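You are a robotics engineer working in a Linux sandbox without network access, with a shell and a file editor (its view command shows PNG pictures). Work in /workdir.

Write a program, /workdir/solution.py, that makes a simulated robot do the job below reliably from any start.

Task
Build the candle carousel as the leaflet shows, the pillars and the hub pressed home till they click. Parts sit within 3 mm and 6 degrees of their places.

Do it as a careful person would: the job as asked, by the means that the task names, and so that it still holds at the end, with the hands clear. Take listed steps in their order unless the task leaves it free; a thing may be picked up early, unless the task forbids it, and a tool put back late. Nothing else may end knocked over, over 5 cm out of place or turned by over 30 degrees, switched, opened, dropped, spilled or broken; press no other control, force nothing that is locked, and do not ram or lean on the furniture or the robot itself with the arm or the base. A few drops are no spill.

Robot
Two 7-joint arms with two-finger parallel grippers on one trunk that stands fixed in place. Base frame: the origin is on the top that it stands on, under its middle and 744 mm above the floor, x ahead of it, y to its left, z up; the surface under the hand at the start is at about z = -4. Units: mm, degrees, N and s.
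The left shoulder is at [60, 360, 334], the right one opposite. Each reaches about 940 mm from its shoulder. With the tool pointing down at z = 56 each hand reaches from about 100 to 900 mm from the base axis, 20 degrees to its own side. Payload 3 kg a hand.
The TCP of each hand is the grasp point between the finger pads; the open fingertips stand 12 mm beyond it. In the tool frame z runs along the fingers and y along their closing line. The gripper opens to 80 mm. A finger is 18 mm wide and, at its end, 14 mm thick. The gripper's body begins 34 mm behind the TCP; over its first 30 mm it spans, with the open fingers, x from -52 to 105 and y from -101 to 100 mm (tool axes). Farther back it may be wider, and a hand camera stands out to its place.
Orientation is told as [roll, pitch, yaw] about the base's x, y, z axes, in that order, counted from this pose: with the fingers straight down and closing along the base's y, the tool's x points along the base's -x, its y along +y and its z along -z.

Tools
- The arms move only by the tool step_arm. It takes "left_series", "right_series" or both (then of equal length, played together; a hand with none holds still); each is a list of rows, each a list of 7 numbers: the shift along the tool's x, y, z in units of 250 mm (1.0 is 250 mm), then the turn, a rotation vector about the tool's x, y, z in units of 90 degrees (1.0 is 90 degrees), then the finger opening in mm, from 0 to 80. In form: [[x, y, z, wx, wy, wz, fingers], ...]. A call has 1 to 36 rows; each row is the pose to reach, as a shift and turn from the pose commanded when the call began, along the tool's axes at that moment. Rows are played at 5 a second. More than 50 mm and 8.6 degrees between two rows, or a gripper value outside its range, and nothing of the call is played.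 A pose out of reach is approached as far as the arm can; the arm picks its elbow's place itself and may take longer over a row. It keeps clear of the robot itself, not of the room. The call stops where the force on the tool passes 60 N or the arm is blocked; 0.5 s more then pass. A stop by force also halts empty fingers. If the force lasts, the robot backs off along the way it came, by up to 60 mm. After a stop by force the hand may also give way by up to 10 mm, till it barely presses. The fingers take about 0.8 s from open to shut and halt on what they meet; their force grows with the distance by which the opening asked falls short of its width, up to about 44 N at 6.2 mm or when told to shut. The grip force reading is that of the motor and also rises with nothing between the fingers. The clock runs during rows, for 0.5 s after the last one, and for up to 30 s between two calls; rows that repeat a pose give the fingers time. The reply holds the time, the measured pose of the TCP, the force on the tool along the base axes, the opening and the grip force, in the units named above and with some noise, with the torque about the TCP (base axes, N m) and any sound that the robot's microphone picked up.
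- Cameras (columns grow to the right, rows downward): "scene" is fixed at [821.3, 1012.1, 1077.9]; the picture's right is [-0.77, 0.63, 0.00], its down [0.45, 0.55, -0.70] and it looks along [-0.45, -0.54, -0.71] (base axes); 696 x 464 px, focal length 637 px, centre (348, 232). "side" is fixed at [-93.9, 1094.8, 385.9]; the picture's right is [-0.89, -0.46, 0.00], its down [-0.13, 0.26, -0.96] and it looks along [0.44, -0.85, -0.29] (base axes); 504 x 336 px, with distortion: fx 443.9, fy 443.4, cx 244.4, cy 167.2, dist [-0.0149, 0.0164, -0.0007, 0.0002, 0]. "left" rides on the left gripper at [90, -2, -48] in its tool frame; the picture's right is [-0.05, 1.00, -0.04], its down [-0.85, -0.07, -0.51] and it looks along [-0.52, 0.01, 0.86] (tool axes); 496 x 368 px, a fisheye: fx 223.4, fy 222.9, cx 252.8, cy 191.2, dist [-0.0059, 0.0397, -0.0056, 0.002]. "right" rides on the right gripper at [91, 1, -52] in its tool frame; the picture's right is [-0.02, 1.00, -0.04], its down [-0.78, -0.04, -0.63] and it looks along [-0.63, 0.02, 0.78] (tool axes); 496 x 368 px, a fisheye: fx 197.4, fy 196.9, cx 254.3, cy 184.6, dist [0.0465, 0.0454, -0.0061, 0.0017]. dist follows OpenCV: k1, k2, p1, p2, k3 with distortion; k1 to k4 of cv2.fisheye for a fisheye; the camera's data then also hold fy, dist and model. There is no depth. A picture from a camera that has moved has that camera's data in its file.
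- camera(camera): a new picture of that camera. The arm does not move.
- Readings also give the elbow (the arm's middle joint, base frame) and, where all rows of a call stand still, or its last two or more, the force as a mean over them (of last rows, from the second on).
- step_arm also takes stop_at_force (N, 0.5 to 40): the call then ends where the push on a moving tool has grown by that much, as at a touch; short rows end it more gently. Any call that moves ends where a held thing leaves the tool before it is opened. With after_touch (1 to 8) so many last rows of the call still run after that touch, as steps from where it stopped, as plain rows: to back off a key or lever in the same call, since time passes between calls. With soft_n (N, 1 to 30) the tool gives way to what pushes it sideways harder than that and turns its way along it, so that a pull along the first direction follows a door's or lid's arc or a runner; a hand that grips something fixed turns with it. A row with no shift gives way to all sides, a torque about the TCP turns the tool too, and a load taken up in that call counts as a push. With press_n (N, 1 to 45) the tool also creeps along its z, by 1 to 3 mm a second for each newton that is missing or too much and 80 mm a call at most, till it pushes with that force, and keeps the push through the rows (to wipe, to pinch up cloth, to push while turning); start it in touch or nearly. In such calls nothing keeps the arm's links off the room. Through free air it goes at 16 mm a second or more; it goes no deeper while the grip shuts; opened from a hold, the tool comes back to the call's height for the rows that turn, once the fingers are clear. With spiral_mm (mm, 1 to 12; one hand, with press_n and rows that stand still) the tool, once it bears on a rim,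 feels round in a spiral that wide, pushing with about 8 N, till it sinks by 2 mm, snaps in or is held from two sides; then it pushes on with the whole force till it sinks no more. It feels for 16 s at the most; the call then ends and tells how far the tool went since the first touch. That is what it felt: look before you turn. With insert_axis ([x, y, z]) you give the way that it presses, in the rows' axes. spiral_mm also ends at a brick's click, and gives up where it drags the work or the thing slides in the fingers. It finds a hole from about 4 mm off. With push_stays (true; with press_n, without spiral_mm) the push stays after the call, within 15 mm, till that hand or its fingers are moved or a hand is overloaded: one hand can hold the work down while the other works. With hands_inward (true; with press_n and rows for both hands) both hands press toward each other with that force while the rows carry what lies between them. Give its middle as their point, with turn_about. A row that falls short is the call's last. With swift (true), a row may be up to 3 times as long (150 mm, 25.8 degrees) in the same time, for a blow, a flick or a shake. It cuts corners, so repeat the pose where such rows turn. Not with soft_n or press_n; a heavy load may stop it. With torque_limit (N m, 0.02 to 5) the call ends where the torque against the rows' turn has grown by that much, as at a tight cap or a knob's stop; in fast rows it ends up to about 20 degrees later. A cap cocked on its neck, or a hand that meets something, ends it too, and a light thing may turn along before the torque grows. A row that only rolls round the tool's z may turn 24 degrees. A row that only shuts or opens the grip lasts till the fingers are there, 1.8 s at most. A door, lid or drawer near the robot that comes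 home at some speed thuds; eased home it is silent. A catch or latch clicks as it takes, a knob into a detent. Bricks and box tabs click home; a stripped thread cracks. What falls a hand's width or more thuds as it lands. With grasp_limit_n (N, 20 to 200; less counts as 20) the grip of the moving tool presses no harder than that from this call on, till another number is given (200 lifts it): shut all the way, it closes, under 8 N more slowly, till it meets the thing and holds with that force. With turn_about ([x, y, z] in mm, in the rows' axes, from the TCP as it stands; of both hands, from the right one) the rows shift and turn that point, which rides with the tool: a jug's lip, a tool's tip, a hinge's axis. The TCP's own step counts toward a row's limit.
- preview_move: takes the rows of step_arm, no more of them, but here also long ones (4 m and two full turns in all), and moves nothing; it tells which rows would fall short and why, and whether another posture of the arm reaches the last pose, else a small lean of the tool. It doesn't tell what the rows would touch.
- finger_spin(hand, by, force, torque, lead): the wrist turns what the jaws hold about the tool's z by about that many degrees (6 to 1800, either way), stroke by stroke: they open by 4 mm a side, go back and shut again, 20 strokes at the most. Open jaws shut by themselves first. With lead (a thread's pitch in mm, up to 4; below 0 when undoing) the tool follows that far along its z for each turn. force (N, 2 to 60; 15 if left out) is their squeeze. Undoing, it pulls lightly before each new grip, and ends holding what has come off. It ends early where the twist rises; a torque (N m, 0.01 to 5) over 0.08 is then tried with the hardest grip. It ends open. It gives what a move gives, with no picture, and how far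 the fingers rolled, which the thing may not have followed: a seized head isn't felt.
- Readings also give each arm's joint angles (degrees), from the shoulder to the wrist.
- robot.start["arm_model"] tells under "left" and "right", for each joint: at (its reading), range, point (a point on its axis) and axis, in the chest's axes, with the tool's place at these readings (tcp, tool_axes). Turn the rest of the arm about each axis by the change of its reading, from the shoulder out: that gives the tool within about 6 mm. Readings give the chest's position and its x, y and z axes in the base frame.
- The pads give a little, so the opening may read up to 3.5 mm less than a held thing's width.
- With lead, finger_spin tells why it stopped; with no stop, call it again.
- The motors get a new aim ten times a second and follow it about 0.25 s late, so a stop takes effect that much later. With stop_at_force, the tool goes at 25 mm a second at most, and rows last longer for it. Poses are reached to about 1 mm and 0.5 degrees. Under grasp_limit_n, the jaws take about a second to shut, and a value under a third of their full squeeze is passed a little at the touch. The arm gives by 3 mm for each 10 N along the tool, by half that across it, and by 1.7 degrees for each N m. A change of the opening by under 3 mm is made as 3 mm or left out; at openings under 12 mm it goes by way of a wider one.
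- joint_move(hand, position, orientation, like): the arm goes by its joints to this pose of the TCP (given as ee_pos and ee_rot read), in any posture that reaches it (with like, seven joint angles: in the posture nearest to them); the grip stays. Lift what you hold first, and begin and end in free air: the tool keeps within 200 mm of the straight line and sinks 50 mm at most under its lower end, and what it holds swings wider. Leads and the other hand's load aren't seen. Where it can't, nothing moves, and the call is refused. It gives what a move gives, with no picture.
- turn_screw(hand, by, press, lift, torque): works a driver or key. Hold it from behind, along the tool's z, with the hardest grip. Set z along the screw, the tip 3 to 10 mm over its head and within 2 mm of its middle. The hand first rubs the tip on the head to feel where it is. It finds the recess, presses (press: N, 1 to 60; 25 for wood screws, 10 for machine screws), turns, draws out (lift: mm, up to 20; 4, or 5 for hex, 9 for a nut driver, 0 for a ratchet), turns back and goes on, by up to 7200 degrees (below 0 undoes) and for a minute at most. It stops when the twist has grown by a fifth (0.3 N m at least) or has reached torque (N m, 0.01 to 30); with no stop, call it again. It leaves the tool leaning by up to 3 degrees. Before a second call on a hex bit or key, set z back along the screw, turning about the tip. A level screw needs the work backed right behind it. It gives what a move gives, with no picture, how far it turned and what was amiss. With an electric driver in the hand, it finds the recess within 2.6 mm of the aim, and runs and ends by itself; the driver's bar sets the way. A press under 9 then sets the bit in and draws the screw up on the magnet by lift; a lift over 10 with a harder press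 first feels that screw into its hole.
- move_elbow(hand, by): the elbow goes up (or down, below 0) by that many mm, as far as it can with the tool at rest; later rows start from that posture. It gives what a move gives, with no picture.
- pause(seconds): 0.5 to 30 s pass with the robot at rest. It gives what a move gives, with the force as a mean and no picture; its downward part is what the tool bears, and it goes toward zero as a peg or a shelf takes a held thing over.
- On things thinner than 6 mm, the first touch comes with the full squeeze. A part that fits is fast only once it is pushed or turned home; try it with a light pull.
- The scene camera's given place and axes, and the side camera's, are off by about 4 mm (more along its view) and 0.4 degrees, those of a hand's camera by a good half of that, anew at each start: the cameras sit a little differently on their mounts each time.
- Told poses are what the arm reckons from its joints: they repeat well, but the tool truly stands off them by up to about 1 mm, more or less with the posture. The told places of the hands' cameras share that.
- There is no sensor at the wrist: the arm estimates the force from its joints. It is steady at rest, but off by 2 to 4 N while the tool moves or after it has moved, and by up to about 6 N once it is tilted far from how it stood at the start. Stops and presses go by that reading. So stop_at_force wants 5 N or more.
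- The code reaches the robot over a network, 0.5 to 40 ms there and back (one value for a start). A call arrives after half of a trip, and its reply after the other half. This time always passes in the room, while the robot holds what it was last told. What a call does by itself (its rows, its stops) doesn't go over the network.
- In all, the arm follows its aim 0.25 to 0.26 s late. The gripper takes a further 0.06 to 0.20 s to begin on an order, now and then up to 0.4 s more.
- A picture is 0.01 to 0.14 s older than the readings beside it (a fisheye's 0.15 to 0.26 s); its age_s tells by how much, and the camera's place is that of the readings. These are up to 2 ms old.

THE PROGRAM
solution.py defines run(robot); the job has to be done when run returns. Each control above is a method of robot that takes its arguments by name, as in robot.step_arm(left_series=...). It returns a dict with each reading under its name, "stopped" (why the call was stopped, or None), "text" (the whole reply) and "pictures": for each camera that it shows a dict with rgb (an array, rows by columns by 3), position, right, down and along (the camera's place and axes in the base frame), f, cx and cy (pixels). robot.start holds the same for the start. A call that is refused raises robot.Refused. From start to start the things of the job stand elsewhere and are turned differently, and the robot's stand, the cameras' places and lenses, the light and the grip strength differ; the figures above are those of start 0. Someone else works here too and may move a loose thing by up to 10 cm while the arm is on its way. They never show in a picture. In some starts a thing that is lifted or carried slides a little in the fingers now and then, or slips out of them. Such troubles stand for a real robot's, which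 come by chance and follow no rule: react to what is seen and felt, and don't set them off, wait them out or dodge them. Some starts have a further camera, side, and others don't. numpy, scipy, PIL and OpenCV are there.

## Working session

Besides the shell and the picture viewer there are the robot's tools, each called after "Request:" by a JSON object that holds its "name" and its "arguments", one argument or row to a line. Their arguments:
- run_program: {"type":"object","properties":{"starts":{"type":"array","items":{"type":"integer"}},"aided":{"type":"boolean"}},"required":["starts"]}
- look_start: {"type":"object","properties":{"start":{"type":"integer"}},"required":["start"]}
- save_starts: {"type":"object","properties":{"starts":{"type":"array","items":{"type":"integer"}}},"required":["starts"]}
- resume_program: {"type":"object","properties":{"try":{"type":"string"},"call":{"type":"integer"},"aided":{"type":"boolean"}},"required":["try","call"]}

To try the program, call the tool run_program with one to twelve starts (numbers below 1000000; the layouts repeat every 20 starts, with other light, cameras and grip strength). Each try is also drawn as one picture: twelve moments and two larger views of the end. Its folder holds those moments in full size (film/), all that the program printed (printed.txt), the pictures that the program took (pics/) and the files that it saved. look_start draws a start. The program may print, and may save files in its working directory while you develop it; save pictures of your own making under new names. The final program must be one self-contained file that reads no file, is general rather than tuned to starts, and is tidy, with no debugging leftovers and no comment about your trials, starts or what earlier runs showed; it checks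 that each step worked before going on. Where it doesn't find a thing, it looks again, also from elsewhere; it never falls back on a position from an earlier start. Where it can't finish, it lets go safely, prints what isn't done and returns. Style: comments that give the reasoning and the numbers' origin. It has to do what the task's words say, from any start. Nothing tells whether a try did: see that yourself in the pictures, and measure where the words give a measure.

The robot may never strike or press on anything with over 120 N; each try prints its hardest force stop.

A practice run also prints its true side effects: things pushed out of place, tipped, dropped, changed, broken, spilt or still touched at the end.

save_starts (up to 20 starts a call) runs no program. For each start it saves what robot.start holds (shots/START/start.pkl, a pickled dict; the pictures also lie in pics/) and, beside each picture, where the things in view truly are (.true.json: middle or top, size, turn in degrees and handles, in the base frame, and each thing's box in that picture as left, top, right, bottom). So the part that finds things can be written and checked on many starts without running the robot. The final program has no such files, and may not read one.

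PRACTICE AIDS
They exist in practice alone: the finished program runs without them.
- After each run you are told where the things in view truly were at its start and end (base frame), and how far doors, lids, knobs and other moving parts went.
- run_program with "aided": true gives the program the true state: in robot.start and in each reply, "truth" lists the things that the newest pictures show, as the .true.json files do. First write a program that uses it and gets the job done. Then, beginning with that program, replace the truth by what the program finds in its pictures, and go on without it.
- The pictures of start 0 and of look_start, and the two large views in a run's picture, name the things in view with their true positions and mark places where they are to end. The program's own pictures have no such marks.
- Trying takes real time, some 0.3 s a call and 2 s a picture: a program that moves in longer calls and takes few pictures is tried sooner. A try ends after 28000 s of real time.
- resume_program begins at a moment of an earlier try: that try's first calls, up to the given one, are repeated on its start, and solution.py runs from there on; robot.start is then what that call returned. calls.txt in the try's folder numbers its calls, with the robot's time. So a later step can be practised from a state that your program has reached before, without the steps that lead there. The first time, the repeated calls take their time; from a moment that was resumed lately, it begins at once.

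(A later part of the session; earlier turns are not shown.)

Request:
{"name": "run_program", "arguments": {
  "starts": [164102]
}}

```text
start 164102: the program ran to its end; ended at 1300 s after 1105 calls; force stops 0; side effects: none; picture: runs/063_start164102/film.png
truly, at the start (base frame, mm): carousel base middle [368.0, 30.0, 20.0], turned -81.0 degrees; spindle middle [478.0, 236.0, 106.0], turned -87.0 degrees; carousel disc middle [292.0, 244.0, 19.0], turned -8.0 degrees; fir tree middle [250.0, 397.0, 33.0], turned -27.0 degrees; toadstool middle [241.0, 318.0, 26.0], turned 119.0 degrees; wooden bell middle [299.0, 367.0, 27.0], turned 170.0 degrees; three-armed crown middle [471.0, -229.0, 25.0], turned -90.0 degrees; vane middle [290.0, -355.0, 27.0], turned -90.0 degrees; vane middle [338.0, -354.0, 27.0], turned -90.0 degrees; vane middle [386.0, -354.0, 27.0], turned -90.0 degrees; vane middle [433.0, -354.0, 27.0], turned -90.0 degrees; vane middle [481.0, -354.0, 27.0], turned -90.0 degrees; vane middle [529.0, -353.0, 27.0], turned -90.0 degrees; small red candle middle [383.0, 371.0, 38.0], turned -171.0 degrees; small red candle middle [361.0, 337.0, 38.0], turned 164.0 degrees; small red candle middle [388.0, 280.0, 38.0], turned 102.0 degrees
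truly, at the end (base frame, mm): carousel base middle [368.0, 30.0, 20.0], turned -81.0 degrees; spindle middle [367.0, 30.0, 122.0], turned -120.0 degrees; carousel disc middle [367.0, 30.0, 64.0], turned 148.0 degrees; fir tree middle [384.0, 58.0, 83.0], turned 162.0 degrees; toadstool middle [334.0, 31.0, 76.0], turned 27.0 degrees; wooden bell middle [383.0, 0.0, 78.0], turned 126.0 degrees; three-armed crown middle [361.0, 14.0, 190.0], turned -111.0 degrees; vane middle [423.0, 7.0, 247.0], turned -21.0 degrees; vane middle [414.0, 68.0, 247.0], turned 39.0 degrees; vane middle [375.0, -31.0, 247.0], turned -81.0 degrees; vane middle [309.0, 52.0, 246.0], turned 159.0 degrees; vane middle [318.0, -9.0, 246.0], turned -141.0 degrees; vane middle [357.0, 91.0, 247.0], turned 99.0 degrees; small red candle middle [395.0, 101.0, 54.0], turned 138.0 degrees; small red candle middle [292.0, 19.0, 54.0], turned 99.0 degrees; small red candle middle [415.0, -30.0, 54.0], turned 99.0 degrees
```

```bash
cd /workdir && grep -n -E "!!|PICK|PLACE|width|>>" runs/063_start164102/printed.txt | cut -c1-190 | head -60
```

```text
29:[124 179s] PICK spindle left [476. 233. 188.] yaw -18 tilt -1 cost 0.0 q [ 18. -13.   0. 147.  -3.  45.   2.] cpu 32
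34:[141 198s]   width 5.5 exp 5.7
35:[141 198s] PLACE spindle left [367.  30. 203.] yaw -45 tilt 0 cost 0.0 q [ 47. -10.  -0. 143.   0.  47.   2.] cpu 33
45:[163 224s] PICK disc right [292. 245.  37.] yaw 76 tilt 0 cost 2.3 q [ 69.  36.   0. 105.   0.  39.  -8.] cpu 36
49:[179 242s]   width 15.8 exp 16.2
50:[179 242s] PLACE disc right [342. -35.  70.] yaw 63 tilt 0 cost 0.2 q [ 49.   9.   0. 151.  -1.  21. -13.] cpu 36
55:[191 256s] >> step_arm stopped in row 2 (right hand): the force on the tool changed by as much as was asked; the commanded pose now lies on the row's line, as far along as the tool got []
59:[199 267s] PICK disc left [342. -37.  64.] yaw -141 tilt 71 cost 1.2 q [ 76.  32.  -1. 120. -60.  84. -26.] cpu 38
65:[212 284s]   width 15.1 exp 16.2
66:[212 284s] PLACE disc left [367.  29.  74.] yaw 40 tilt 71 cost 12.6 q [ 24.   7.  -0. 130.  58.  93.  37.] cpu 38
67:[224 302s] !! side disc agr 0.81 n 538 tcp [-0.5  0.   0.5] rot [-8.6  0.4  3.2] foot [-0.4 -0.1  0.7] w 15.1 
71:[244 327s] !! side disc agr 0.77 n 536 tcp [ 0.2  0.  -0.1] rot [ 0.2 -0.1 -0.1] foot [ 0.2  0.  -0.1] w 15.1 
80:[261 352s] PICK tree left [250. 398.  36.] yaw 6 tilt 30 cost 1.6 q [-10.  -6.   1. 166.  -2.  49.  -2.] cpu 49
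84:[277 375s] !! Setback with the bell or toadstool or tree: the tree slid in the fingers
85:[287 394s] !! side tree agr 0.85 n 97 tcp [ 2.5  0.1 12.5] rot [-0.   0.9 -0. ] foot [ 2.9  0.1 12.8] w 15.8 
86:[287 394s] PLACE tree left [394.  60.  97.] yaw 0 tilt 29 cost 11.4 q [ 36.  15.  -0. 130.  19.  61.  23.] cpu 52
87:[288 396s] >> step_arm stopped in row 3 (left hand): the held thing left the tool; the commanded pose is now the measured one []
88:[289 397s] !! Setback with the bell or toadstool or tree: the tree left the fingers
91:[295 404s] PICK tree left [241. 402.  26.] yaw 9 tilt 31 cost 3.9 q [-13.  -1.  -0. 167.   1.  45.  -7.] cpu 58
93:[300 414s] !! Setback with the bell or toadstool or tree: a close look calls for another plan
94:[300 414s] PICK toadstool left [240. 319.  44.] yaw -48 tilt 36 cost 1.0 q [ 23.  -4.   4. 166. -15.  52.  -8.] cpu 63
98:[312 432s]   width 25.4 exp 26.8
99:[312 432s] PLACE toadstool left [335.  31.  93.] yaw -138 tilt 36 cost 7.3 q [ 60.   9.   1. 143. -49.  50. -38.] cpu 63
112:[332 451s] PICK tree left [239. 400.  17.] yaw -0 tilt 30 cost 22.1 q [-12.  -0.   4. 169.  -6.  41.  -3.] cpu 67
114:[340 464s] >> step_arm stopped in row 9 (left hand): the force on the tool changed by as much as was asked; the commanded pose now lies on the row's line, as far along as the tool got []
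117:[347 470s]   width 23.8 exp 26.0
118:[355 482s] >> step_arm stopped in row 5 (left hand): the force on the tool changed by as much as was asked; the commanded pose now lies on the row's line, as far along as the tool got []
120:[358 485s] !! Setback with the bell or tree: it was put down, as this grip leads nowhere
122:[365 494s] PICK tree left [202. -88.  11.] yaw 6 tilt 6 cost 1.1 q [ 72.  20.   0. 140.  12.  24.  68.] cpu 69
126:[379 509s]   width 19.0 exp 21.0
127:[389 522s] !! side tree agr 0.94 n 193 tcp [ 0.9  0.3 -0.3] rot [ 0.  -0.9 -0.2] foot [ 0.9  0.3 -0.4] w 19.0 
128:[389 522s] PICK tree right [400. -23. 418.] yaw -43 tilt 36 cost 0.5 q [ 19. -20. -10. 130.  58.  89.  19.] cpu 73
132:[406 545s]   width 21.4 exp 21.8
133:[408 549s] PLACE tree right [381.  59.  87.] yaw 24 tilt 18 cost 9.2 q [ 51.  23.  -0. 119.   7.  55.  22.] cpu 73
146:[430 575s] PICK bell left [298. 368.  42.] yaw 12 tilt 20 cost 1.0 q [ -2.  -6.  -1. 168.   4.  38.   4.] cpu 76
150:[443 590s]   width 17.0 exp 19.1
151:[443 590s] PLACE bell left [381.   1.  91.] yaw -31 tilt 17 cost 4.6 q [ 47.  16.  -0. 129.   6.  52.  11.] cpu 76
164:[461 609s] PICK candle left [388. 280.  57.] yaw -24 tilt 20 cost 0.1 q [ 15.   2.   0. 154.  -5.  44.  -5.] cpu 80
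169:[476 626s]   width 13.2 exp 13.4
170:[476 626s] PLACE candle left [416. -29.  74.] yaw -27 tilt 20 cost 0.3 q [ 46.  25.  -0. 117.   8.  58.  14.] cpu 80
179:[497 646s] PICK candle left [361. 338.  58.] yaw -84 tilt 20 cost 1.2 q [  6.  -8.   3. 168. -39.  31. -40.] cpu 81
184:[515 665s]   width 13.2 exp 13.4
185:[515 665s] PLACE candle left [292.  17.  74.] yaw -147 tilt 20 cost 0.7 q [ 57.   5.   2. 150. -40.  33. -52.] cpu 81
194:[538 686s] PICK candle left [383. 371.  59.] yaw 144 tilt 20 cost 1.1 q [  6.  -5.   2. 167.  89.  10.  64.] cpu 83
199:[557 709s]   width 13.2 exp 13.4
200:[557 709s] PLACE candle left [394. 101.  75.] yaw 93 tilt 20 cost 1.4 q [ 43.   5.  -2. 154.  61.  16.  76.] cpu 84
209:[581 732s] PICK pillar left [491. 312. 145.] yaw -12 tilt 0 cost 0.0 q [  6.  -8.  -0. 148.   0.  40.  -6.] cpu 84
214:[596 748s]   width 16.1 exp 15.3
215:[596 748s] PLACE pillar left [437.  41. 164.] yaw -39 tilt 0 cost 0.0 q [ 40.   2.  -0. 137.   0.  41.   1.] cpu 85
220:[611 763s] >> step_arm stopped in row 9 (left hand): the force on the tool changed by as much as was asked; the commanded pose now lies on the row's line, as far along as the tool got []
221:[612 765s] >> step_arm stopped in row 2 (left hand): the force on the tool changed by as much as was asked; the commanded pose now lies on the row's line, as far along as the tool got []
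223:[616 768s] >> step_arm None ['heard: snap']
227:[621 772s] PICK pillar left [471. 436. 147.] yaw 48 tilt 0 cost 0.3 q [-10. -11.   0. 151.  -0.  40.  38.] cpu 85
232:[638 789s]   width 16.1 exp 15.3
233:[638 789s] PLACE pillar left [343. -35. 164.] yaw -63 tilt 0 cost 0.1 q [ 54.   0.  -0. 139.   0.  41.  -9.] cpu 86
238:[654 806s] >> step_arm stopped in row 9 (left hand): the force on the tool changed by as much as was asked; the commanded pose now lies on the row's line, as far along as the tool got []
240:[658 809s] >> step_arm None ['heard: snap']
244:[663 814s] PICK pillar left [473. 387. 147.] yaw -0 tilt 0 cost 0.0 q [ -4. -11.   0. 152.  -0.  40.  -4.] cpu 87
249:[680 830s]   width 16.6 exp 15.3
250:[680 830s] PLACE pillar left [324.  85. 165.] yaw -16 tilt 0 cost 0.3 q [ 46. -17.   0. 158.   1.  39.  30.] cpu 87
```

```bash
cd /workdir && cat dev/snapl.py; cat dev/t107.py | head -40; cat dev/x_drop2.py | head -50; cat dev/kinsim.py | head -80
```

```text
"load(run,n): the Builder of a snapshot, with the current src"
import subprocess,pickle,io,zlib,os
def load(run,n):
    p=f'/tmp/sl_{os.getpid()}.py'; subprocess.run(['python3','/workdir/dev/build.py','out='+p],capture_output=True)
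    G={'__name__':'sol'}; exec(compile(open(p).read(),p,'exec'),G)
    class R: n=0; clock=0; truth=None
    G['REC']=R()
    b=G['Un'](io.BytesIO(zlib.decompress(pickle.load(open(f'/workdir/runs/{run}/snaps.pkl','rb'))[n]))).load()
    G['upgrade'](b)
    return G,b
"angle between the side view's line of sight and the holder's z, against the agreement"
import pickle,glob,re,numpy as np
from scipy.spatial.transform import Rotation as R
out=[]
for d in sorted(glob.glob('/workdir/runs/05[14569]_*')+glob.glob('/workdir/runs/060_*')):
    ls=[l for l in open(d+'/printed.txt') if '!! side' in l]
    if not ls: continue
    L=pickle.load(open(d+'/log.pkl','rb'))
    for l in ls:
        n=int(l[1:].split()[0]); k=max(i for i in range(n+1) if L[i][0]=='camera'); c=L[k][1]['camera']; h='left' if c=='right' else 'right'; o=L[k-1][2]
        z=R.from_euler('xyz',o[h+'_ee_rot'],degrees=True).apply([0,0,-1]); v=np.array(o[h+'_ee_pos'])-L[k][2]['pictures'][c]['position']
        out.append((round(np.degrees(np.arccos(v@z/np.linalg.norm(v)))),l.split()[4],l.split()[6]))
print(len(out),sorted(out)[:30])

# forced slips, for practice
_st={'left':None,'plan':None}
@wrapm(Builder,'pick')
def _(old,s,stand,grip):
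    r=old(s,stand,grip); k=stand.subject.kind
    if _st['plan'] is None:
        _st['rng']=g=np.random.default_rng(int(abs(s.world.the('base').pose[0,3])*1e4)); _st['plan']={k_:int(g.integers(COUNTS[k_])) for k_ in [str(g.choice(c)) for c in KINDS]}; D('!! PLAN',_st['plan'])
    _st['left']=None
    if k in _st['plan']:
        _st['plan'][k]-=1
        if _st['plan'][k]==-1: _st.update(left=_st['rng'].uniform(-0.3,0.7),arm=stand.arm)
    return r
@wrapm(Arm,'swing')
def _(old,s,joints):
    if _st['left'] is not None and s is _st['arm'] and s.held:
        u=_st['left']; _st['left']=None
        if u>0.05: old(s,s.joints+u*(joints-s.joints))
        D('!! FORCED DROP',s.held.kind,s.pose[:3,3].round()); row=lambda w:[[0,0,0,0,0,0,w]]
        REC.step_arm(**{s.name+'_series':row(s.width+7)*3}); REC.step_arm(**{s.name+'_series':row(0)*2}); s.call('pause',seconds=1)
    return old(s,joints)
@wrapm(Builder,'build')
def _(old,s):
    while True:
        try: return old(s)
        except Failed as e:
            step=next(st for st in STEPS if s.open_seats(st)); D('!! GAVE UP',step[0][0],e)
            if step[0][0] not in ('toadstool','candle'): raise
            if s.arm.held: s.let_go()
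            STEPS.remove(step); s.world.things=[t for t in s.world.things if not (t.lost and t.kind in [p[0] for p in step])]
"kinsim.py from to [drop|kind] [v]: plans and travels on jittered layouts with an ideal robot and no vision"
import sys,glob,pickle,types,time,subprocess,os,io,zlib,traceback
p=f'/tmp/ks_{os.getpid()}.py'; subprocess.run(['python3','/workdir/dev/build.py','final','out='+p],capture_output=True)
H=open('/workdir/dev/hooks.py').read()
exec(compile(open(p).read(),p,'exec')); exec(H[H.index('class Un('):H.index('def snap(')]); exec(H[H.index('def upgrade('):H.index('real_run=')])
import builtins; np.set_printoptions(suppress=True,precision=1,linewidth=200)
LAY={}
for f in sorted(glob.glob('/workdir/runs/019_*/snaps.pkl')+glob.glob('/workdir/runs/02[16]_*/snaps.pkl')+glob.glob('/workdir/runs/033_*/snaps.pkl')): LAY[int(f.split('start')[1].split('/')[0])%20]=f
MODE=sys.argv[3] if len(sys.argv)>3 else ''; V='v' in sys.argv[3:]
class Fake:
    class Refused(Exception): pass
    def reply(s,stopped=None):
        o={'stopped':stopped}
        for a in B.arms:
            T=s.T[a.name]; o.update({a.name+'_ee_rot':Rotation.from_matrix(T[:3,:3]@FINGERS_DOWN).as_euler('xyz',degrees=True),a.name+'_ee_pos':T[:3,3],a.name+'_joint angles':s.q[a.name],a.name+'_wrist_force':(0,0,0),a.name+'_gripper_width':s.w[a.name]})
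        return o
    def pause(s,seconds): return s.reply()
    def joint_move(s,hand,position,orientation,like):
        a=B.arms[hand=='right']; s.q[hand]=vec(*like); s.T[hand]=a.chain.forward(s.q[hand])[0]; return s.reply()
    def step_arm(s,**k):
        hand='left' if 'left_series' in k else 'right'; a=B.arms[hand=='right']; T0=s.T[hand]
        for r in np.array(k[hand+'_series']):
            T=T0@pose(r[:3]*250,turn(r[3:6]*90)); q=a.chain.solve(T,s.q[hand])
            if q is None:
                if V: builtins.print('     stuck',T0[:3,3],s.T[hand][:3,3],T[:3,3],s.q[hand],[f.name for f in traceback.extract_stack()[-7:-3]])
                break
            s.q[hand],s.T[hand],s.w[hand]=q,T,r[6] or s.shut[hand]
        return s.reply()
LOG=[]
def print(*a):
    LOG.append(' '.join(map(str,a)))
    if V: builtins.print('   ',*a)
NS=types.SimpleNamespace
Arm.look=lambda s:NS(); Lookout.watch=lambda s,a:NS(); Builder.sight=lambda s,t,v:NS(pose=t.pose); Builder.check=lambda s,*a:None
Builder.sight_held=lambda s,*a,**k:None; Builder.press=lambda s,a,seat:a.heard.add('snap')
if os.environ.get('ACROSS'):
    def sh(s,*a,**k):
        t=time.process_time(); o=s.arm.other; P=[]; Arm.look=lambda a:P.append((a.pose[:3,3].round(),a.joints.round())) or NS()
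        v=o.look_across(s.arm.held.middle); builtins.print(s.arm.held.kind[:4],round(norm(P[0][0]-s.arm.held.middle)) if v else 'NONE',f'{time.process_time()-t:.0f}s',end='; ')
    Builder.sight_held=sh
def loc(s,t,views,*a): t.lost=not views; return bool(views)
Lookout.locate=loc; World.rack_has_risen=lambda *a:False
opick,oplace=Builder.pick,Builder.place
def drop(w,th,centre,spread,standing=False):
    sh=th.shape
    for _ in range(500):
        if standing: T=upright(th.pose[:3,3]*UP,rng.uniform(0,360))
        else:
            rests=[d for d in sh.rests if (abs(d[2])<0.7 or th.kind in THREADED+('vane',))]
            R=turn(UP*rng.uniform(0,360))@turn_onto(rests[rng.integers(len(rests))]+1e-6,-UP)
            T=pose((*-(R@sh.middle)[:2],w.table+4.8-(sh.skin@R[2]).min()),R)
        T=shifted(T,(*(centre[:2]+rng.normal(size=2)*spread),0)); spread*=1.01
        b=w.obstacles([th,w.the('tray')]); tr=w.the('tray')
        if sh.distance(apply(inverse(T),b[:,:3])).min()>(8 if standing else 0.5) and tr.shape.distance(apply(inverse(tr.pose)@T,sh.skin)).min()>-1.5 and apply(T,sh.skin)[:,0].min()>170: return T
    return th.pose
def pick(s,stand,grip):
    global DROP
    th=stand.subject; COST.append((round(stand.cost+stand.strain),'pick '+th.kind))
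    if V: builtins.print('PICK',th.kind,stand.arm.name,stand.tool[:3,3].round(),stand.tool[:3,2],round(stand.cost,1),round(stand.strain,1),stand.posture.round(),grip.point)
    home=th.pose; opick(s,stand,grip)
    if DROP and th.kind==DROP[0]:
        DROP[1]-=1
        if DROP[1]<0:
            DROP=None; th.attach(None); th.pose=home; th.pose=drop(s.world,th,th.middle,30); th.lost=True; th.stages=[]; stand.arm.grip(30)
            raise Slipped(f'DROP {th.kind} {th.middle.round()} z {th.pose[:3,2]}')
def place(s,stand):
    k=stand.arm.held.kind; COST.append((round(stand.cost+stand.strain),'place '+k))
    if V: builtins.print('PLACE',k,stand.arm.name,stand.tool[:3,3].round(),stand.tool[:3,2],round(stand.cost,1),round(stand.strain,1),stand.posture.round())
    oplace(s,stand)
    if KIND and not DROP and all(t.seat in s.seats.values() for kk in (SPOTS if KIND in SPOTS else [KIND]) for t in s.world.all(kk)): raise Done()
otake=Builder.take_hold
def take(s,stand,grip): REC.shut[stand.arm.name]=grip.width*s.world.scale-1; otake(s,stand,grip)
Builder.take_hold=take
class Done(BaseException): pass
Builder.pick,Builder.place=pick,place
ok=0
for seed in range(int(sys.argv[1]),int(sys.argv[2])):
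    rng=np.random.default_rng(seed); REC=Fake(); S=pickle.load(open(LAY.get(seed%20,LAY[3]),'rb')); B=Un(io.BytesIO(zlib.decompress(S[min(S)]))).load(); upgrade(B); w=B.world
    B.lookout=Lookout(w,B.arms)
    REC.q={a.name:a.joints for a in B.arms}; REC.T={a.name:a.pose for a in B.arms}; REC.w={a.name:a.width for a in B.arms}; REC.shut={}
```

```bash
cd /workdir && cat runs/05[14569]_*/printed.txt runs/06[0123]_*/printed.txt | grep -o -E "the [a-z]+ (slid in|left) the fingers" | sort | uniq -c; ls -d runs/05[14569]_* runs/06[0123]_* | wc -l; for d in runs/05[14569]_* runs/06[0123]_*; do if grep -q "left the fingers" $d/printed.txt; then echo == $d; grep -E "(slid in|left) the fingers" $d/printed.txt | cut -c1-110; fi; done; sed -n 80,93p runs/063_start164102/printed.txt | cut -c1-200; python3 dev/calls.py 063_start164102 left 270 290
```

```text
      1 the candle left the fingers
      2 the candle slid in the fingers
      1 the crown left the fingers
      2 the crown slid in the fingers
      6 the disc left the fingers
      1 the disc slid in the fingers
      1 the hub left the fingers
      1 the pillar left the fingers
      4 the pillar slid in the fingers
      1 the toadstool slid in the fingers
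      3 the tree left the fingers
      8 the tree slid in the fingers
97
== runs/051_start75
[154 229s] !! disc: the disc left the fingers
[380 518s] !! candle: the candle slid in the fingers
== runs/054_start86
[476 580s] !! pillar: the pillar left the fingers
== runs/059_start218407
[118 173s] !! Setback with the disc: the disc left the fingers
[145 209s] !! Setback with the disc: the disc left the fingers
[679 838s] !! Setback with the crown: the crown left the fingers
== runs/059_start4071
[116 167s] !! Setback with the disc: the disc slid in the fingers
[637 749s] !! Setback with the hub: the hub left the fingers
== runs/060_start318617
[121 172s] !! Setback with the disc: the disc left the fingers
== runs/061_start630849
[115 169s] !! Setback with the disc: the disc left the fingers
[141 205s] !! Setback with the disc: the disc left the fingers
== runs/062_start164102
Setback with the bell or toadstool or tree: the tree slid in the fingers
Setback with the bell or toadstool or tree: the tree left the fingers
Setback with the bell or toadstool or tree: the tree slid in the fingers
Setback with the bell or toadstool or tree: the tree left the fingers
== runs/062_start407996
Setback with the candle: the candle left the fingers
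== runs/063_start164102
[277 375s] !! Setback with the bell or toadstool or tree: the tree slid in the fingers
[289 397s] !! Setback with the bell or toadstool or tree: the tree left the fingers
[261 352s] PICK tree left [250. 398.  36.] yaw 6 tilt 30 cost 1.6 q [-10.  -6.   1. 166.  -2.  49.  -2.] cpu 49
[267 365s]   sight tree agr 0.94 n 44 d [ 0.3 -0.4 -0.2] rot [-0. -0.  0.]  
[269 368s]   feel miss [ 0.1  0.6 -0.4] dF [-0.7  0.  -0.4]
[271 369s]   sight tree agr 0.91 n 132 d [ 0.1 -0.3  0.4] rot [-0.1  0.1 -0. ]  
[277 375s] !! Setback with the bell or toadstool or tree: the tree slid in the fingers
[287 394s] !! side tree agr 0.85 n 97 tcp [ 2.5  0.1 12.5] rot [-0.   0.9 -0. ] foot [ 2.9  0.1 12.8] w 15.8 
[287 394s] PLACE tree left [394.  60.  97.] yaw 0 tilt 29 cost 11.4 q [ 36.  15.  -0. 130.  19.  61.  23.] cpu 52
[288 396s] >> step_arm stopped in row 3 (left hand): the held thing left the tool; the commanded pose is now the measured one []
[289 397s] !! Setback with the bell or toadstool or tree: the tree left the fingers
[295 404s]   search tree {} [] 0.8s
[295 404s]   search tree {'fallen': True} [('[244.4 402.6  24.3] lean 99.1 yaw 104.9', 0.85)] 0.3s
[295 404s] PICK tree left [241. 402.  26.] yaw 9 tilt 31 cost 3.9 q [-13.  -1.  -0. 167.   1.  45.  -7.] cpu 58
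[300 414s]   sight tree agr 0.96 n 121 d [  1.2  -1.4 -10.5] rot [-2.3 15.5 -1.6]  
[300 414s] !! Setback with the bell or toadstool or tree: a close look calls for another plan
270 pause 250.2 397.9 35.3 F -1.3 1.3 0.4 w 40.1 q -10 7 0 170 -4 33 -1 
272 step_ 249.6 396.3 35.0 F -1.7 1.6 -0.1 w 40.1 q -10 7 0 170 -4 33 0 [0.5, -0.8, -0.4]
273 step_ 250.1 398.0 36.8 F -1.7 0.3 0.1 w 40.1 q -10 6 0 170 -4 33 -1 [-0.0, 0.8, -1.1]
274 step_ 249.6 396.6 35.7 F -2.2 0.4 0.4 w 40.1 q -10 7 0 170 -4 33 0 [-0.3, -0.9, 0.8]
275 step_ 250.5 397.0 35.7 F -1.9 0.0 0.1 w 40.1 q -10 7 0 170 -4 33 -1 [-0.4, 0.5, -0.5]
276 step_ 251.0 397.2 36.7 F -2.2 0.5 1.5 w 20.9 q -10 6 0 170 -4 33 -1 [0.0, 0.0, 0.0]
277 step_ 250.4 397.8 44.1 F -2.5 2.5 -2.3 w 17.0 q -10 4 0 171 -4 35 -1 [4.0, 0.0, -6.9]
278 pause 250.4 397.7 44.6 F -2.8 2.6 -1.4 w 16.1 q -10 4 0 171 -4 35 -1 
280 joint 250.8 397.4 44.7 F -2.7 2.2 2.0 w 15.8 q -10 4 0 171 -4 35 -1 
281 joint 250.9 397.4 44.7 F -2.2 2.3 1.4 w 15.8 q -10 4 0 171 -4 35 -1 
282 step_ 250.9 397.4 44.7 F -2.4 2.2 2.4 w 15.8 q -10 4 0 171 -4 35 -1 
283 pause 250.9 397.5 44.7 F -2.3 2.3 2.3 w 15.8 q -10 4 0 171 -4 35 -1 
285 step_ 251.0 397.5 44.7 F -2.5 3.1 2.8 w 15.8 q -10 4 0 171 -4 35 -1 
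286 joint 251.0 397.6 44.7 F -2.3 3.1 2.5 w 15.8 q -10 4 0 171 -4 35 -1 
287 joint 250.9 397.6 44.7 F -2.6 3.5 1.9 w 15.8 q -10 4 0 171 -4 35 -1 
288 step_ 266.0 400.4 125.3 F -1.7 1.9 -0.1 w 0.0 q -10 -15 0 170 -2 55 -2 [27.2, 1.6, -77.2] stopped in row 3 (left hand): the held thing left the tool; the commanded pose is now the measured one
289 step_ 266.0 400.5 125.1 F -1.3 1.1 -0.1 w 19.9 q -10 -15 0 170 -2 55 -2 [0.0, 0.0, 0.0]
290 joint 284.3 383.3 274.0 F -1.0 1.1 -0.1 w 19.9 q 2 -52 0 169 -9 75 -34 
```

```bash
cd /workdir && cat > dev/t108.py <<'E'
"tree picks: tilt, rim's place in the tool frame, widths"
import pickle,glob,re,numpy as np,sys
from scipy.spatial.transform import Rotation as R
for d in sorted(glob.glob('/workdir/runs/05[14569]_*')+glob.glob('/workdir/runs/06[013]_*')):
    ls=open(d+'/printed.txt').read().split('\n')
    ad=[l for l in ls if 'adopt' in l]
    if not ad: continue
    sc=float(re.search(r'scale ([\d.]+)',ad[-1])[1]); tab=float(re.search(r'adopt \[\s*\S+\s+\S+\s+([-\d.]+)',ad[-1])[1])
    for i,l in enumerate(ls):
        if 'PICK tree' in l:
            nxt=[]
            for m in ls[i+1:]:
                if 'PICK' in m: break
                nxt.append(m)
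            t=re.search(r'tilt (\S+)',l)[1]; z=re.search(r'\[\s*\S+\s+\S+\s+([-\d.]+)\] yaw',l)[1]
            w=[m.split('width')[1].strip() for m in nxt if 'width' in m]
            h=[re.search(r'tcp (\[.*?\])',m)[1]+' w'+m.split(' w ')[1].strip() for m in nxt if 'held tree' in m or 'side tree' in m]
            print(d[14:].ljust(16),'tilt',t,'over rim %.1f'%(float(z)-tab-4.8-29*sc),w,h[:1],'SLID' if any('slid in' in m for m in nxt) else '')
            break
E
python3 dev/t108.py | sort -k3,3n | cut -c1-130
```

```text
055_start107     tilt 15 over rim 2.8 ['20.9 exp 21.6'] ['[-0.1  0.1 -0.1] w20.9'] 
059_start218407  tilt 15 over rim 3.8 [] [] 
061_start418807  tilt 15 over rim 2.8 ['21.1 exp 21.5'] ['[ 0.7 -0.2  0.5] w20.4'] 
051_start73      tilt 20 over rim 4.1 ['21.3 exp 21.8'] ['[-0.4 -0.4 -0.4] w21.3'] 
051_start79      tilt 20 over rim 3.9 ['21.4 exp 22.3'] ['[0.1 0.7 0.1] w21.4'] 
054_start84      tilt 20 over rim 5.5 ['20.0 exp 21.3'] ['[ 0.1 -0.   0.2] w20.0'] 
054_start85      tilt 20 over rim 5.0 ['21.2 exp 21.6'] ['[-0.4 -0.5 -0.2] w21.2'] 
054_start86      tilt 20 over rim 18.3 ['15.5 exp 15.2'] ['[-0.  -0.3 -0. ] w15.5'] 
054_start87      tilt 20 over rim 4.1 ['21.5 exp 21.6'] ['[ 0.  -0.1  0.1] w21.5'] 
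054_start93      tilt 20 over rim 4.8 ['21.3 exp 21.9'] ['[-0.1 -0.2 -0. ] w21.3'] 
054_start94      tilt 20 over rim 5.3 ['20.8 exp 21.4'] ['[ 0.  -0.1  0.1] w20.8'] 
055_start103     tilt 20 over rim 2.4 ['20.8 exp 21.4'] ['[0.1 0.9 0.2] w20.8'] 
055_start104     tilt 20 over rim 3.7 ['20.7 exp 21.4'] ['[0.4 1.1 0.2] w20.7'] 
055_start105     tilt 20 over rim 4.5 ['21.1 exp 21.6'] ['[ 0.1 -0.   0.1] w21.1'] 
055_start106     tilt 20 over rim 19.7 ['15.8 exp 15.3'] ['[ 0.  -0.2  0.1] w15.8'] 
055_start98      tilt 20 over rim 3.7 ['22.3 exp 22.5'] ['[-0.3 -0.3 -0.1] w22.3'] 
055_start99      tilt 20 over rim 4.9 ['21.8 exp 22.3'] ['[ 0.1  0.8 -0. ] w21.8'] 
056_start30239   tilt 20 over rim 4.0 ['20.3 exp 22.3'] ['[-1.2 -0.2  5.5] w19.0'] SLID
056_start6113    tilt 20 over rim 4.2 ['21.4 exp 21.9'] ['[ 0.  -0.2  0. ] w21.4'] 
056_start7134    tilt 20 over rim 2.9 ['20.5 exp 21.3'] ['[-0.2 -0.3 -0.1] w20.5'] 
059_start107386  tilt 20 over rim 20.2 ['15.9 exp 15.3'] ['[-0.5  0.4 -0.2] w15.9'] 
059_start74323   tilt 20 over rim 4.6 ['20.9 exp 21.4'] ['[-0.1  0.2  0. ] w20.5'] 
059_start85344   tilt 20 over rim 4.3 ['20.7 exp 21.3'] ['[ 1.8 -0.   1.2] w19.8'] 
059_start96365   tilt 20 over rim 3.3 [] ['[1.2 0.  0.9] w21.1'] SLID
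060_start530659  tilt 20 over rim 4.0 ['21.7 exp 22.3'] ['[ 0.3 -0.2  0.2] w21.7'] 
060_start874533  tilt 20 over rim 2.8 ['21.6 exp 21.8'] ['[ 0.4 -0.9  0.2] w21.3'] 
060_start985554  tilt 20 over rim 3.3 ['20.7 exp 21.3'] ['[-0.1 -0.3 -0.1] w20.7'] 
061_start174933  tilt 20 over rim 4.6 ['21.3 exp 21.9'] ['[ 0.4 -0.1  0.2] w21.3'] 
061_start185744  tilt 20 over rim 3.8 ['21.4 exp 21.4'] ['[-0.3 -0.1 -0.3] w21.4'] 
061_start296765  tilt 20 over rim 3.3 ['20.8 exp 21.7'] ['[-0.4  0.3 -0.1] w20.8'] 
061_start307786  tilt 20 over rim 19.1 ['15.5 exp 15.2'] ['[1.4 0.3 0.8] w15.2'] 
061_start974723  tilt 20 over rim 3.6 ['21.2 exp 21.4'] ['[0.1 0.3 0. ] w20.8'] 
051_start74      tilt 25 over rim 2.4 ['21.4 exp 21.2'] ['[ 0.  -0.1  2.8] w19.8'] SLID
051_start75      tilt 25 over rim 2.8 ['22.4 exp 22.6'] ['[-0.1 -0.  -0.1] w22.4'] 
051_start78      tilt 25 over rim 3.8 ['22.0 exp 22.4'] ['[-0.5  0.5 -0.3] w22.0'] 
051_start83      tilt 25 over rim 1.7 ['20.9 exp 21.4'] ['[-0.5 -0.1  2.9] w19.8'] SLID
054_start88      tilt 25 over rim 5.2 ['21.8 exp 22.6'] ['[0.2 0.3 0.2] w21.8'] 
054_start89      tilt 25 over rim 4.7 ['20.8 exp 21.2'] ['[-0.4  0.5 -0.1] w20.8'] 
054_start95      tilt 25 over rim 2.5 ['22.0 exp 22.6'] ['[-0.3 -0.1 -0.1] w22.0'] 
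056_start1008    tilt 25 over rim 4.2 ['21.8 exp 22.6'] ['[-0.2 -0.3 -0. ] w21.8'] 
056_start20218   tilt 25 over rim 3.9 ['22.1 exp 22.6'] ['[-0.4  0.1 -0.3] w22.1'] 
056_start2029    tilt 25 over rim 5.0 ['20.9 exp 21.2'] ['[-0.  -0.5  0.2] w20.9'] 
056_start8155    tilt 25 over rim 3.5 ['22.2 exp 22.6'] ['[-0.1  0.2 -0.1] w22.2'] 
059_start41260   tilt 25 over rim 4.9 ['20.8 exp 21.2'] ['[-0.1 -0.6 -0. ] w20.8'] 
059_start430449  tilt 25 over rim 4.4 ['20.8 exp 21.2'] ['[0.2 0.5 0.2] w20.8'] 
060_start196575  tilt 25 over rim 3.8 ['22.4 exp 22.7'] ['[-0.1 -0.1  0. ] w22.4'] 
060_start429638  tilt 25 over rim 2.7 ['22.2 exp 22.5'] ['[-0.1 -0.4 -0.1] w22.2'] SLID
061_start529828  tilt 25 over rim 5.0 ['21.6 exp 22.7'] ['[ 0.3 -0.6  0.3] w21.6'] 
061_start630849  tilt 25 over rim 3.0 ['21.0 exp 21.1'] ['[ 0.  -0.4 -0. ] w21.0'] 
051_start81      tilt 30 over rim 4.6 ['21.8 exp 21.8'] ['[-0.2  0.4 -0.1] w21.8'] 
051_start82      tilt 30 over rim 4.9 ['22.0 exp 21.8'] ['[-0.3  0.  -0.2] w22.0'] 
054_start90      tilt 30 over rim 4.7 ['21.4 exp 21.5'] ['[-0.3  0.1 -0.1] w21.4'] 
055_start102     tilt 30 over rim 4.8 ['21.8 exp 21.8'] ['[-0.5  0.1 -0.3] w21.8'] 
055_start96      tilt 30 over rim 4.4 ['21.2 exp 21.3'] ['[-0.1  0.7  0. ] w21.2'] 
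056_start9176    tilt 30 over rim 3.7 ['21.1 exp 21.2'] ['[ 0.1 -0.5  0.1] w21.1'] 
059_start329428  tilt 30 over rim 4.2 ['21.8 exp 22.5'] ['[0.  0.1 0. ] w21.8'] 
059_start5092    tilt 30 over rim 4.7 ['21.1 exp 21.4'] ['[-0.8  0.1 -0.5] w21.1'] 
059_start52281   tilt 30 over rim 3.6 ['21.4 exp 21.8'] ['[-0.4  0.1 -0.2] w21.4'] 
059_start63302   tilt 30 over rim 2.5 ['21.4 exp 21.7'] ['[-0.1 -0.5 -0.1] w21.4'] 
060_start207596  tilt 30 over rim 2.7 ['21.4 exp 21.3'] ['[-0.2  0.1 -0.1] w21.4'] 
060_start541470  tilt 30 over rim 3.9 ['21.4 exp 21.5'] ['[-0.1 -0.4  0.1] w21.4'] 
060_start752681  tilt 30 over rim 4.9 ['21.6 exp 21.7'] ['[-0.2  0.1 -0.1] w21.6'] 
061_start741870  tilt 30 over rim 5.6 ['21.6 exp 21.5'] ['[-0.6 -0.2 -0.3] w21.6'] 
061_start863702  tilt 30 over rim 3.1 ['21.5 exp 21.8'] ['[-0.  -1.1  0. ] w21.5'] 
063_start164102  tilt 30 over rim 4.3 [] ['[ 2.5  0.1 12.5] w15.8'] SLID
051_start76      tilt 36 over rim 4.2 ['21.1 exp 21.3'] ['[0.1 0.1 0.1] w21.1'] 
051_start77      tilt 36 over rim 2.2 ['22.1 exp 21.5'] ['[-0.4 -0.9 -0.3] w22.1'] 
051_start80      tilt 36 over rim 4.5 ['21.1 exp 21.1'] ['[ 0.3 -0.6  0.3] w21.1'] 
055_start101     tilt 36 over rim 4.4 ['21.4 exp 21.8'] ['[-0.4 -0.7 -0.3] w21.4'] 
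055_start120     tilt 36 over rim 4.7 ['21.4 exp 21.1'] ['[-0.3  0.8 -0.3] w21.4'] 
055_start97      tilt 36 over rim 3.4 ['22.2 exp 21.4'] ['[-0.2 -0.1 -0.2] w22.2'] 
056_start10197   tilt 36 over rim 3.9 ['21.7 exp 21.5'] ['[-0.4  0.3 -0.2] w21.7'] 
056_start3050    tilt 36 over rim 3.6 ['21.1 exp 21.4'] ['[0.1 0.  0.2] w20.9'] 
056_start5092    tilt 36 over rim 4.7 ['22.1 exp 21.3'] ['[-0.5  0.6 -0.4] w22.1'] 
060_start641660  tilt 36 over rim 4.2 ['21.8 exp 21.1'] ['[-0.4 -0.2 -0.4] w21.8'] 
051_start72      tilt 42 over rim 3.4 ['21.3 exp 21.3'] ['[-0.1  0.2 -0. ] w21.3'] 
054_start91      tilt 42 over rim 2.5 ['21.3 exp 21.4'] ['[-0.1 -0.3 -0.1] w21.3'] 
054_start92      tilt 42 over rim 5.6 ['21.4 exp 21.3'] ['[0.3 0.5 0.4] w21.1'] 
059_start4071    tilt 42 over rim 2.2 ['21.6 exp 21.4'] ['[-0.1 -0.1 -0.1] w21.6'] 
060_start318617  tilt 42 over rim 4.2 ['21.3 exp 21.5'] ['[0.3 0.2 0.4] w20.5'] 
060_start652491  tilt 42 over rim 2.6 ['20.8 exp 21.4'] ['[-1.  -0.1 -1. ] w20.8'] 
060_start763512  tilt 42 over rim 3.4 ['21.3 exp 21.3'] ['[-1.1 -0.6  1.1] w21.3'] 
061_start852891  tilt 42 over rim 18.7 ['15.5 exp 14.9'] ['[-0.3 -0.8 -0.3] w15.5'] 
061_start963912  tilt 42 over rim 4.8 ['21.4 exp 21.3'] ['[-0.4 -0.4 -0.4] w21.4'] 
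```

```bash
cd /workdir && cat > dev/t109.py <<'E'
import sys,pickle,time; sys.path.insert(0,'dev')
from snapl import load
S=pickle.load(open('runs/063_start164102/snaps.pkl','rb')); print(sorted(S)[:20])
G,b=load('063_start164102',332); globals().update({k:v for k,v in G.items() if k not in('print','__name__')})
w=b.world; th=w.the('tree'); print(th.pose,th.middle,w.table,len(th.clutter))
w.things.remove(w.the('bell')); th.clutter=np.zeros((0,3)); T0=th.pose; m0=th.middle
for xy in ((224,342),(210,360),(240,340)):
  for yaw in range(0,360,15):
    th.pose=upright((*xy,0),yaw)@shifted(T0,-m0*(1,1,0)); t=time.process_time()
    m=plan_rescue(w,b.arms,th)
    print(xy,'axis',round(bearing(th.pose[:3,2])),round(m.cost,1),m.pick and (m.pick.arm.name,m.pick.tool[:3,2].round(2),round(m.grip.width)),f'{time.process_time()-t:.1f}s')
E
python3 dev/t109.py
```

```text
[124, 141, 160, 179, 196, 212, 261, 287, 295, 300, 312, 332, 347, 365, 379, 406, 427, 443, 461, 476]
[[ -0.05  -0.17  -0.98 245.63]
 [  0.85   0.51  -0.13 401.27]
 [  0.53  -0.84   0.11  13.78]
 [  0.     0.     0.     1.  ]] [216.46 397.33  17.14] -0.8315680882648839 290
(224, 342) axis -172 65.1 ('left', array([-0.5 ,  0.05, -0.87]), 27) 2.8s
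(224, 342) axis -157 66.0 ('left', array([-0.5 , -0.05, -0.87]), 27) 2.5s
(224, 342) axis -142 68.0 ('left', array([-0.5 , -0.05, -0.87]), 33) 2.2s
(224, 342) axis -127 71.1 ('left', array([-0.46, -0.2 , -0.87]), 32) 1.8s
(224, 342) axis -112 inf None 1.3s
(224, 342) axis -97 inf None 0.8s
(224, 342) axis -82 inf None 0.7s
(224, 342) axis -67 inf None 1.1s
(224, 342) axis -52 inf None 1.3s
(224, 342) axis -37 63.2 ('left', array([-0.46,  0.2 , -0.87]), 15) 1.5s
(224, 342) axis -22 62.0 ('left', array([-0.46,  0.2 , -0.87]), 14) 1.1s
(224, 342) axis -7 60.6 ('left', array([-0.5 ,  0.05, -0.87]), 14) 1.0s
(224, 342) axis 8 61.3 ('left', array([-0.5 ,  0.05, -0.87]), 15) 1.3s
(224, 342) axis 23 63.6 ('left', array([-0.48, -0.15, -0.87]), 14) 2.0s
(224, 342) axis 38 65.6 ('left', array([-0.46, -0.2 , -0.87]), 15) 1.8s
(224, 342) axis 53 inf None 1.6s
(224, 342) axis 68 inf None 0.9s
(224, 342) axis 83 inf None 0.9s
(224, 342) axis 98 inf None 1.1s
(224, 342) axis 113 inf None 1.5s
(224, 342) axis 128 69.5 ('left', array([-0.46,  0.2 , -0.87]), 31) 1.6s
(224, 342) axis 143 10.1 ('right', array([-0.14,  0.28, -0.95]), 22) 0.3s
(224, 342) axis 158 65.1 ('left', array([-0.5 ,  0.05, -0.87]), 27) 1.7s
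(224, 342) axis 173 22.9 ('left', array([-0.43,  0.19, -0.89]), 22) 0.2s
(210, 360) axis -172 inf None 1.3s
(210, 360) axis -157 inf None 1.4s
(210, 360) axis -142 inf None 1.4s
(210, 360) axis -127 inf None 1.6s
(210, 360) axis -112 inf None 1.1s
(210, 360) axis -97 inf None 0.8s
(210, 360) axis -82 inf None 0.5s
(210, 360) axis -67 inf None 0.7s
(210, 360) axis -52 inf None 0.8s
(210, 360) axis -37 inf None 1.0s
(210, 360) axis -22 inf None 0.9s
(210, 360) axis -7 inf None 0.8s
(210, 360) axis 8 inf None 0.8s
(210, 360) axis 23 inf None 1.1s
(210, 360) axis 38 inf None 1.1s
(210, 360) axis 53 inf None 1.1s
(210, 360) axis 68 inf None 0.9s
(210, 360) axis 83 inf None 0.6s
(210, 360) axis 98 inf None 0.7s
(210, 360) axis 113 inf None 1.1s
(210, 360) axis 128 inf None 1.3s
(210, 360) axis 143 inf None 1.6s
(210, 360) axis 158 inf None 1.5s
(210, 360) axis 173 inf None 1.2s
(240, 340) axis -172 18.7 ('left', array([-0.43, -0.12, -0.89]), 22) 0.3s
(240, 340) axis -157 10.2 ('left', array([-0.42, -0.14, -0.89]), 22) 0.3s
(240, 340) axis -142 14.4 ('left', array([-0.37, -0.25, -0.89]), 22) 0.4s
(240, 340) axis -127 65.6 ('left', array([-0.46, -0.2 , -0.87]), 32) 1.7s
(240, 340) axis -112 69.9 ('left', array([-0.4 , -0.29, -0.87]), 33) 1.3s
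(240, 340) axis -97 64.7 ('left', array([-0.49,  0.1 , -0.87]), 63) 1.1s
(240, 340) axis -82 64.8 ('left', array([-0.5 ,  0.  , -0.87]), 63) 1.0s
(240, 340) axis -67 66.1 ('left', array([-0.49, -0.1 , -0.87]), 63) 1.5s
(240, 340) axis -52 inf None 1.7s
(240, 340) axis -37 60.1 ('left', array([-0.4 ,  0.29, -0.87]), 14) 1.6s
(240, 340) axis -22 60.5 ('left', array([-0.4 ,  0.29, -0.87]), 15) 1.6s
(240, 340) axis -7 64.5 ('left', array([-0.5 ,  0.05, -0.87]), 23) 1.8s
(240, 340) axis 8 64.7 ('left', array([-0.5 , -0.  , -0.87]), 24) 1.8s
(240, 340) axis 23 60.1 ('left', array([-0.46, -0.2 , -0.87]), 14) 2.2s
(240, 340) axis 38 60.6 ('left', array([-0.46, -0.2 , -0.87]), 15) 2.1s
(240, 340) axis 53 62.7 ('left', array([-0.48,  0.15, -0.87]), 62) 1.5s
(240, 340) axis 68 62.1 ('left', array([-0.5 ,  0.05, -0.87]), 62) 1.2s
(240, 340) axis 83 62.5 ('left', array([-0.5 ,  0.  , -0.87]), 63) 1.2s
(240, 340) axis 98 63.8 ('left', array([-0.49, -0.1 , -0.87]), 63) 1.4s
(240, 340) axis 113 66.2 ('left', array([-0.46, -0.2 , -0.87]), 63) 1.7s
(240, 340) axis 128 8.9 ('right', array([-0.06,  0.31, -0.95]), 22) 0.4s
(240, 340) axis 143 8.9 ('left', array([-0.39,  0.22, -0.89]), 22) 0.3s
(240, 340) axis 158 7.5 ('left', array([-0.44,  0.11, -0.89]), 22) 0.3s
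(240, 340) axis 173 18.1 ('left', array([-0.43,  0.19, -0.89]), 22) 0.3s
```

```bash
cd /workdir && cat dev/x_tree.py; cat dev/x_lib.py | head -30; python3 dev/calls.py 056_start30239 left $(grep -m1 "PICK tree" runs/056_start30239/printed.txt | sed 's/^\[\([0-9]*\).*/\1/' | awk '{print $1+8, $1+36}') | cut -c1-100; grep -A12 -m1 "PICK tree" runs/056_start30239/printed.txt | cut -c1-150
```

```text
def real_run(robot):
    b=Builder(robot); w=b.world; th=w.the('tree')
    seats=next(filter(None,map(b.open_seats,STEPS))); m=b.next_pick(seats); st=m.pick; arm=b.arm=st.arm
    arm.other.park(); arm.grip(40); arm.travel(st.posture); views=[arm.look()]; b.sight(th,views)
    az=bearing(st.grasp[:3,1])-90
    for z,tilt,lim in ((33.5,15,20),(31,15,20),(35.5,15,20),(33.5,25,20),(47,15,20),(49,15,20),(20,15,20),(18,15,20),(33.5,15,30),(33.5,15,40),(31,15,200),(20,15,200),(33.5,25,200),(47,15,200),(33.5,15,200)):
        g=grasp_of(m.grip._replace(point=(0,0,z)),w.scale,az,tilt)
        arm.move(th.pose@g,40); views=views[:1]+[arm.look()]; b.sight(th,views); arm.settle(th.pose@g); T=arm.pose; F=arm.force
        arm.opening=0; r=arm.line(arm.pose,dwell=1,grasp_limit_n=lim); ws=[arm.width,r[arm.name+'_gripper_force'],(arm.pose-T)[:3,3].round(1),(arm.force-F).round(1)]
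        arm.line(shifted(arm.pose,UP*3),50); ws.append(arm.width)
        r=arm.call('pause',seconds=2); ws+=[arm.width,r[arm.name+'_gripper_force']]; arm.look(); D('!!',z,tilt,lim,ws,TR(th))
        if ws[2][2]<1: arm.feel(T)
        arm.grip(44)
import numpy as np, pickle, cv2
from scipy.spatial.transform import Rotation as Rot
DOWN=np.diag([-1.,1.,-1.])
def rpy(r,p,y): return Rot.from_euler('xyz',[r,p,y],degrees=True).as_matrix()@DOWN
def A(*a): return np.array(a,float)
class Arm:
    def __init__(s,robot,name):
        s.r=robot; s.n=name; s.take(robot.start); s.sync(); s.g=s.w
    def take(s,o):
        s.o=o; s.mp=np.array(o[s.n+'_ee_pos'],float); s.mR=rpy(*o[s.n+'_ee_rot']); s.w=o[s.n+'_gripper_width']; s.F=np.array(o[s.n+'_wrist_force'])
    def sync(s): s.p=s.mp.copy(); s.R=s.mR.copy()
    def rows(s,poses):
        return [list(map(float,list(s.R.T@(p-s.p)/250)+list(Rot.from_matrix(s.R.T@R).as_rotvec(degrees=True)/90)+[g])) for p,R,g in poses]
    def play(s,poses,**k):
        o=s.r.step_arm(**{s.n+'_series':s.rows(poses)},**k); s.take(o)
        s.p,s.R,s.g=poses[-1]
        if o['stopped'] or k.get('press_n'): s.sync()
        return o
    def go(s,p=None,R=None,g=None,v=40,w=8,**k):
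        p=s.p if p is None else np.array(p,float); R=s.R if R is None else R; g=s.g if g is None else g
        rv=Rot.from_matrix(s.R.T@R).as_rotvec(); p0,R0=s.p,s.R
        n=int(max(1,np.ceil(np.linalg.norm(p-p0)/v),np.ceil(np.degrees(np.linalg.norm(rv))/w)))
        P=[(p0+(p-p0)*t,R0@Rot.from_rotvec(rv*t).as_matrix(),g) for t in np.arange(1,n+1)/n]
        for i in range(0,n,20 if not k else 36):
            o=s.play(P[i:i+(20 if not k else 36)],**k)
            if o['stopped']: print('STOP',o['stopped']); break
        return o
    def pic(s):
        s.r.pause(seconds=0.5)
        o=s.r.camera(camera=s.n); s.co=o; return o['pictures'][s.n]
[223 312s] PICK tree left [377. 405.  34.] yaw 96 tilt 20 cost 0.6 q [ -7.  -3.  -4. 165.  47.  27.  42.] cpu 54
[230 328s]   sight tree agr 0.89 n 50 d [ 0.5  0.2 -0.3] rot [0. 0. 0.]  
[232 332s]   feel miss [-0.5  0.   0.3] dF [ 0.6 -0.9  1.2]
[234 333s]   sight tree agr 0.96 n 173 d [-0.1 -0.1  0.9] rot [ 0.3 -0.  -0. ]  
[240 339s]   width 20.3 exp 22.3
[240 339s] PLACE tree left [299.  25.  86.] yaw -143 tilt 20 cost 7.9 q [ 56.   4.   2. 150. -38.  34. -52.] cpu 55
[242 344s] !! Setback with the bell or toadstool or tree: the tree slid in the fingers
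[248 352s] !! side tree agr 0.94 n 99 tcp [-1.2 -0.2  5.5] rot [-0.3  0.3 -0.1] foot [-1.  -0.   5.6] w 19.0 
[248 352s] PLACE tree left [299.  24.  92.] yaw -143 tilt 20 cost 6.0 q [ 56.   3.   2. 150. -36.  35. -53.] cpu 57
[252 358s]   held tree agr 0.92 n 85 tcp [-0. -0.  0.] rot [-0.   0.2 -0. ] foot [0.1 0.  0.1] w 19.0 
[252 358s]   sight base agr 0.94 n 430 d [-0.3  1.2 -0. ] rot [ 0. -0.  0.]  
[252 358s]   sight disc agr 0.97 n 449 d [-0.6  0.8  0. ] rot [ 0.4 -0.3 -0.5] in seat [-0.4 -0.3  0. ] lean 0.5 yaw -108.3 
[258 362s]   held tree agr 0.97 n 85 tcp [-0. -0.  0.] rot [0.1 0.2 0. ] foot [ 0.1 -0.   0. ] w 19.0 Traceback (most recent call last):
  File "/workdir/dev/calls.py", line 4, in <module>
    L=pickle.load(open(f'/workdir/runs/{r}/log.pkl','rb'))
                  ~~~~^^^^^^^^^^^^^^^^^^^^^^^^^^^^^^^^^^^
FileNotFoundError: [Errno 2] No such file or directory: '/workdir/runs/056_start30239/log.pkl'
```

```bash
cd /workdir && rm -f v/a.png; python3 dev/pics.py 063_start164102:271,279,284 && python3 - <<'E'
import cv2,numpy as np
im=cv2.imread('/workdir/v/a.png'); w=im.shape[1]//3
c=[cv2.resize(im[20:200,k*w+160:k*w+340],None,fx=3,fy=3,interpolation=cv2.INTER_CUBIC) for k in range(2)]
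c.append(cv2.resize(im[60:240,2*w+160:2*w+340],None,fx=3,fy=3,interpolation=cv2.INTER_CUBIC))
cv2.imwrite('/workdir/v/b109.png',np.hstack(c))
E
```

```text
(no output)
```

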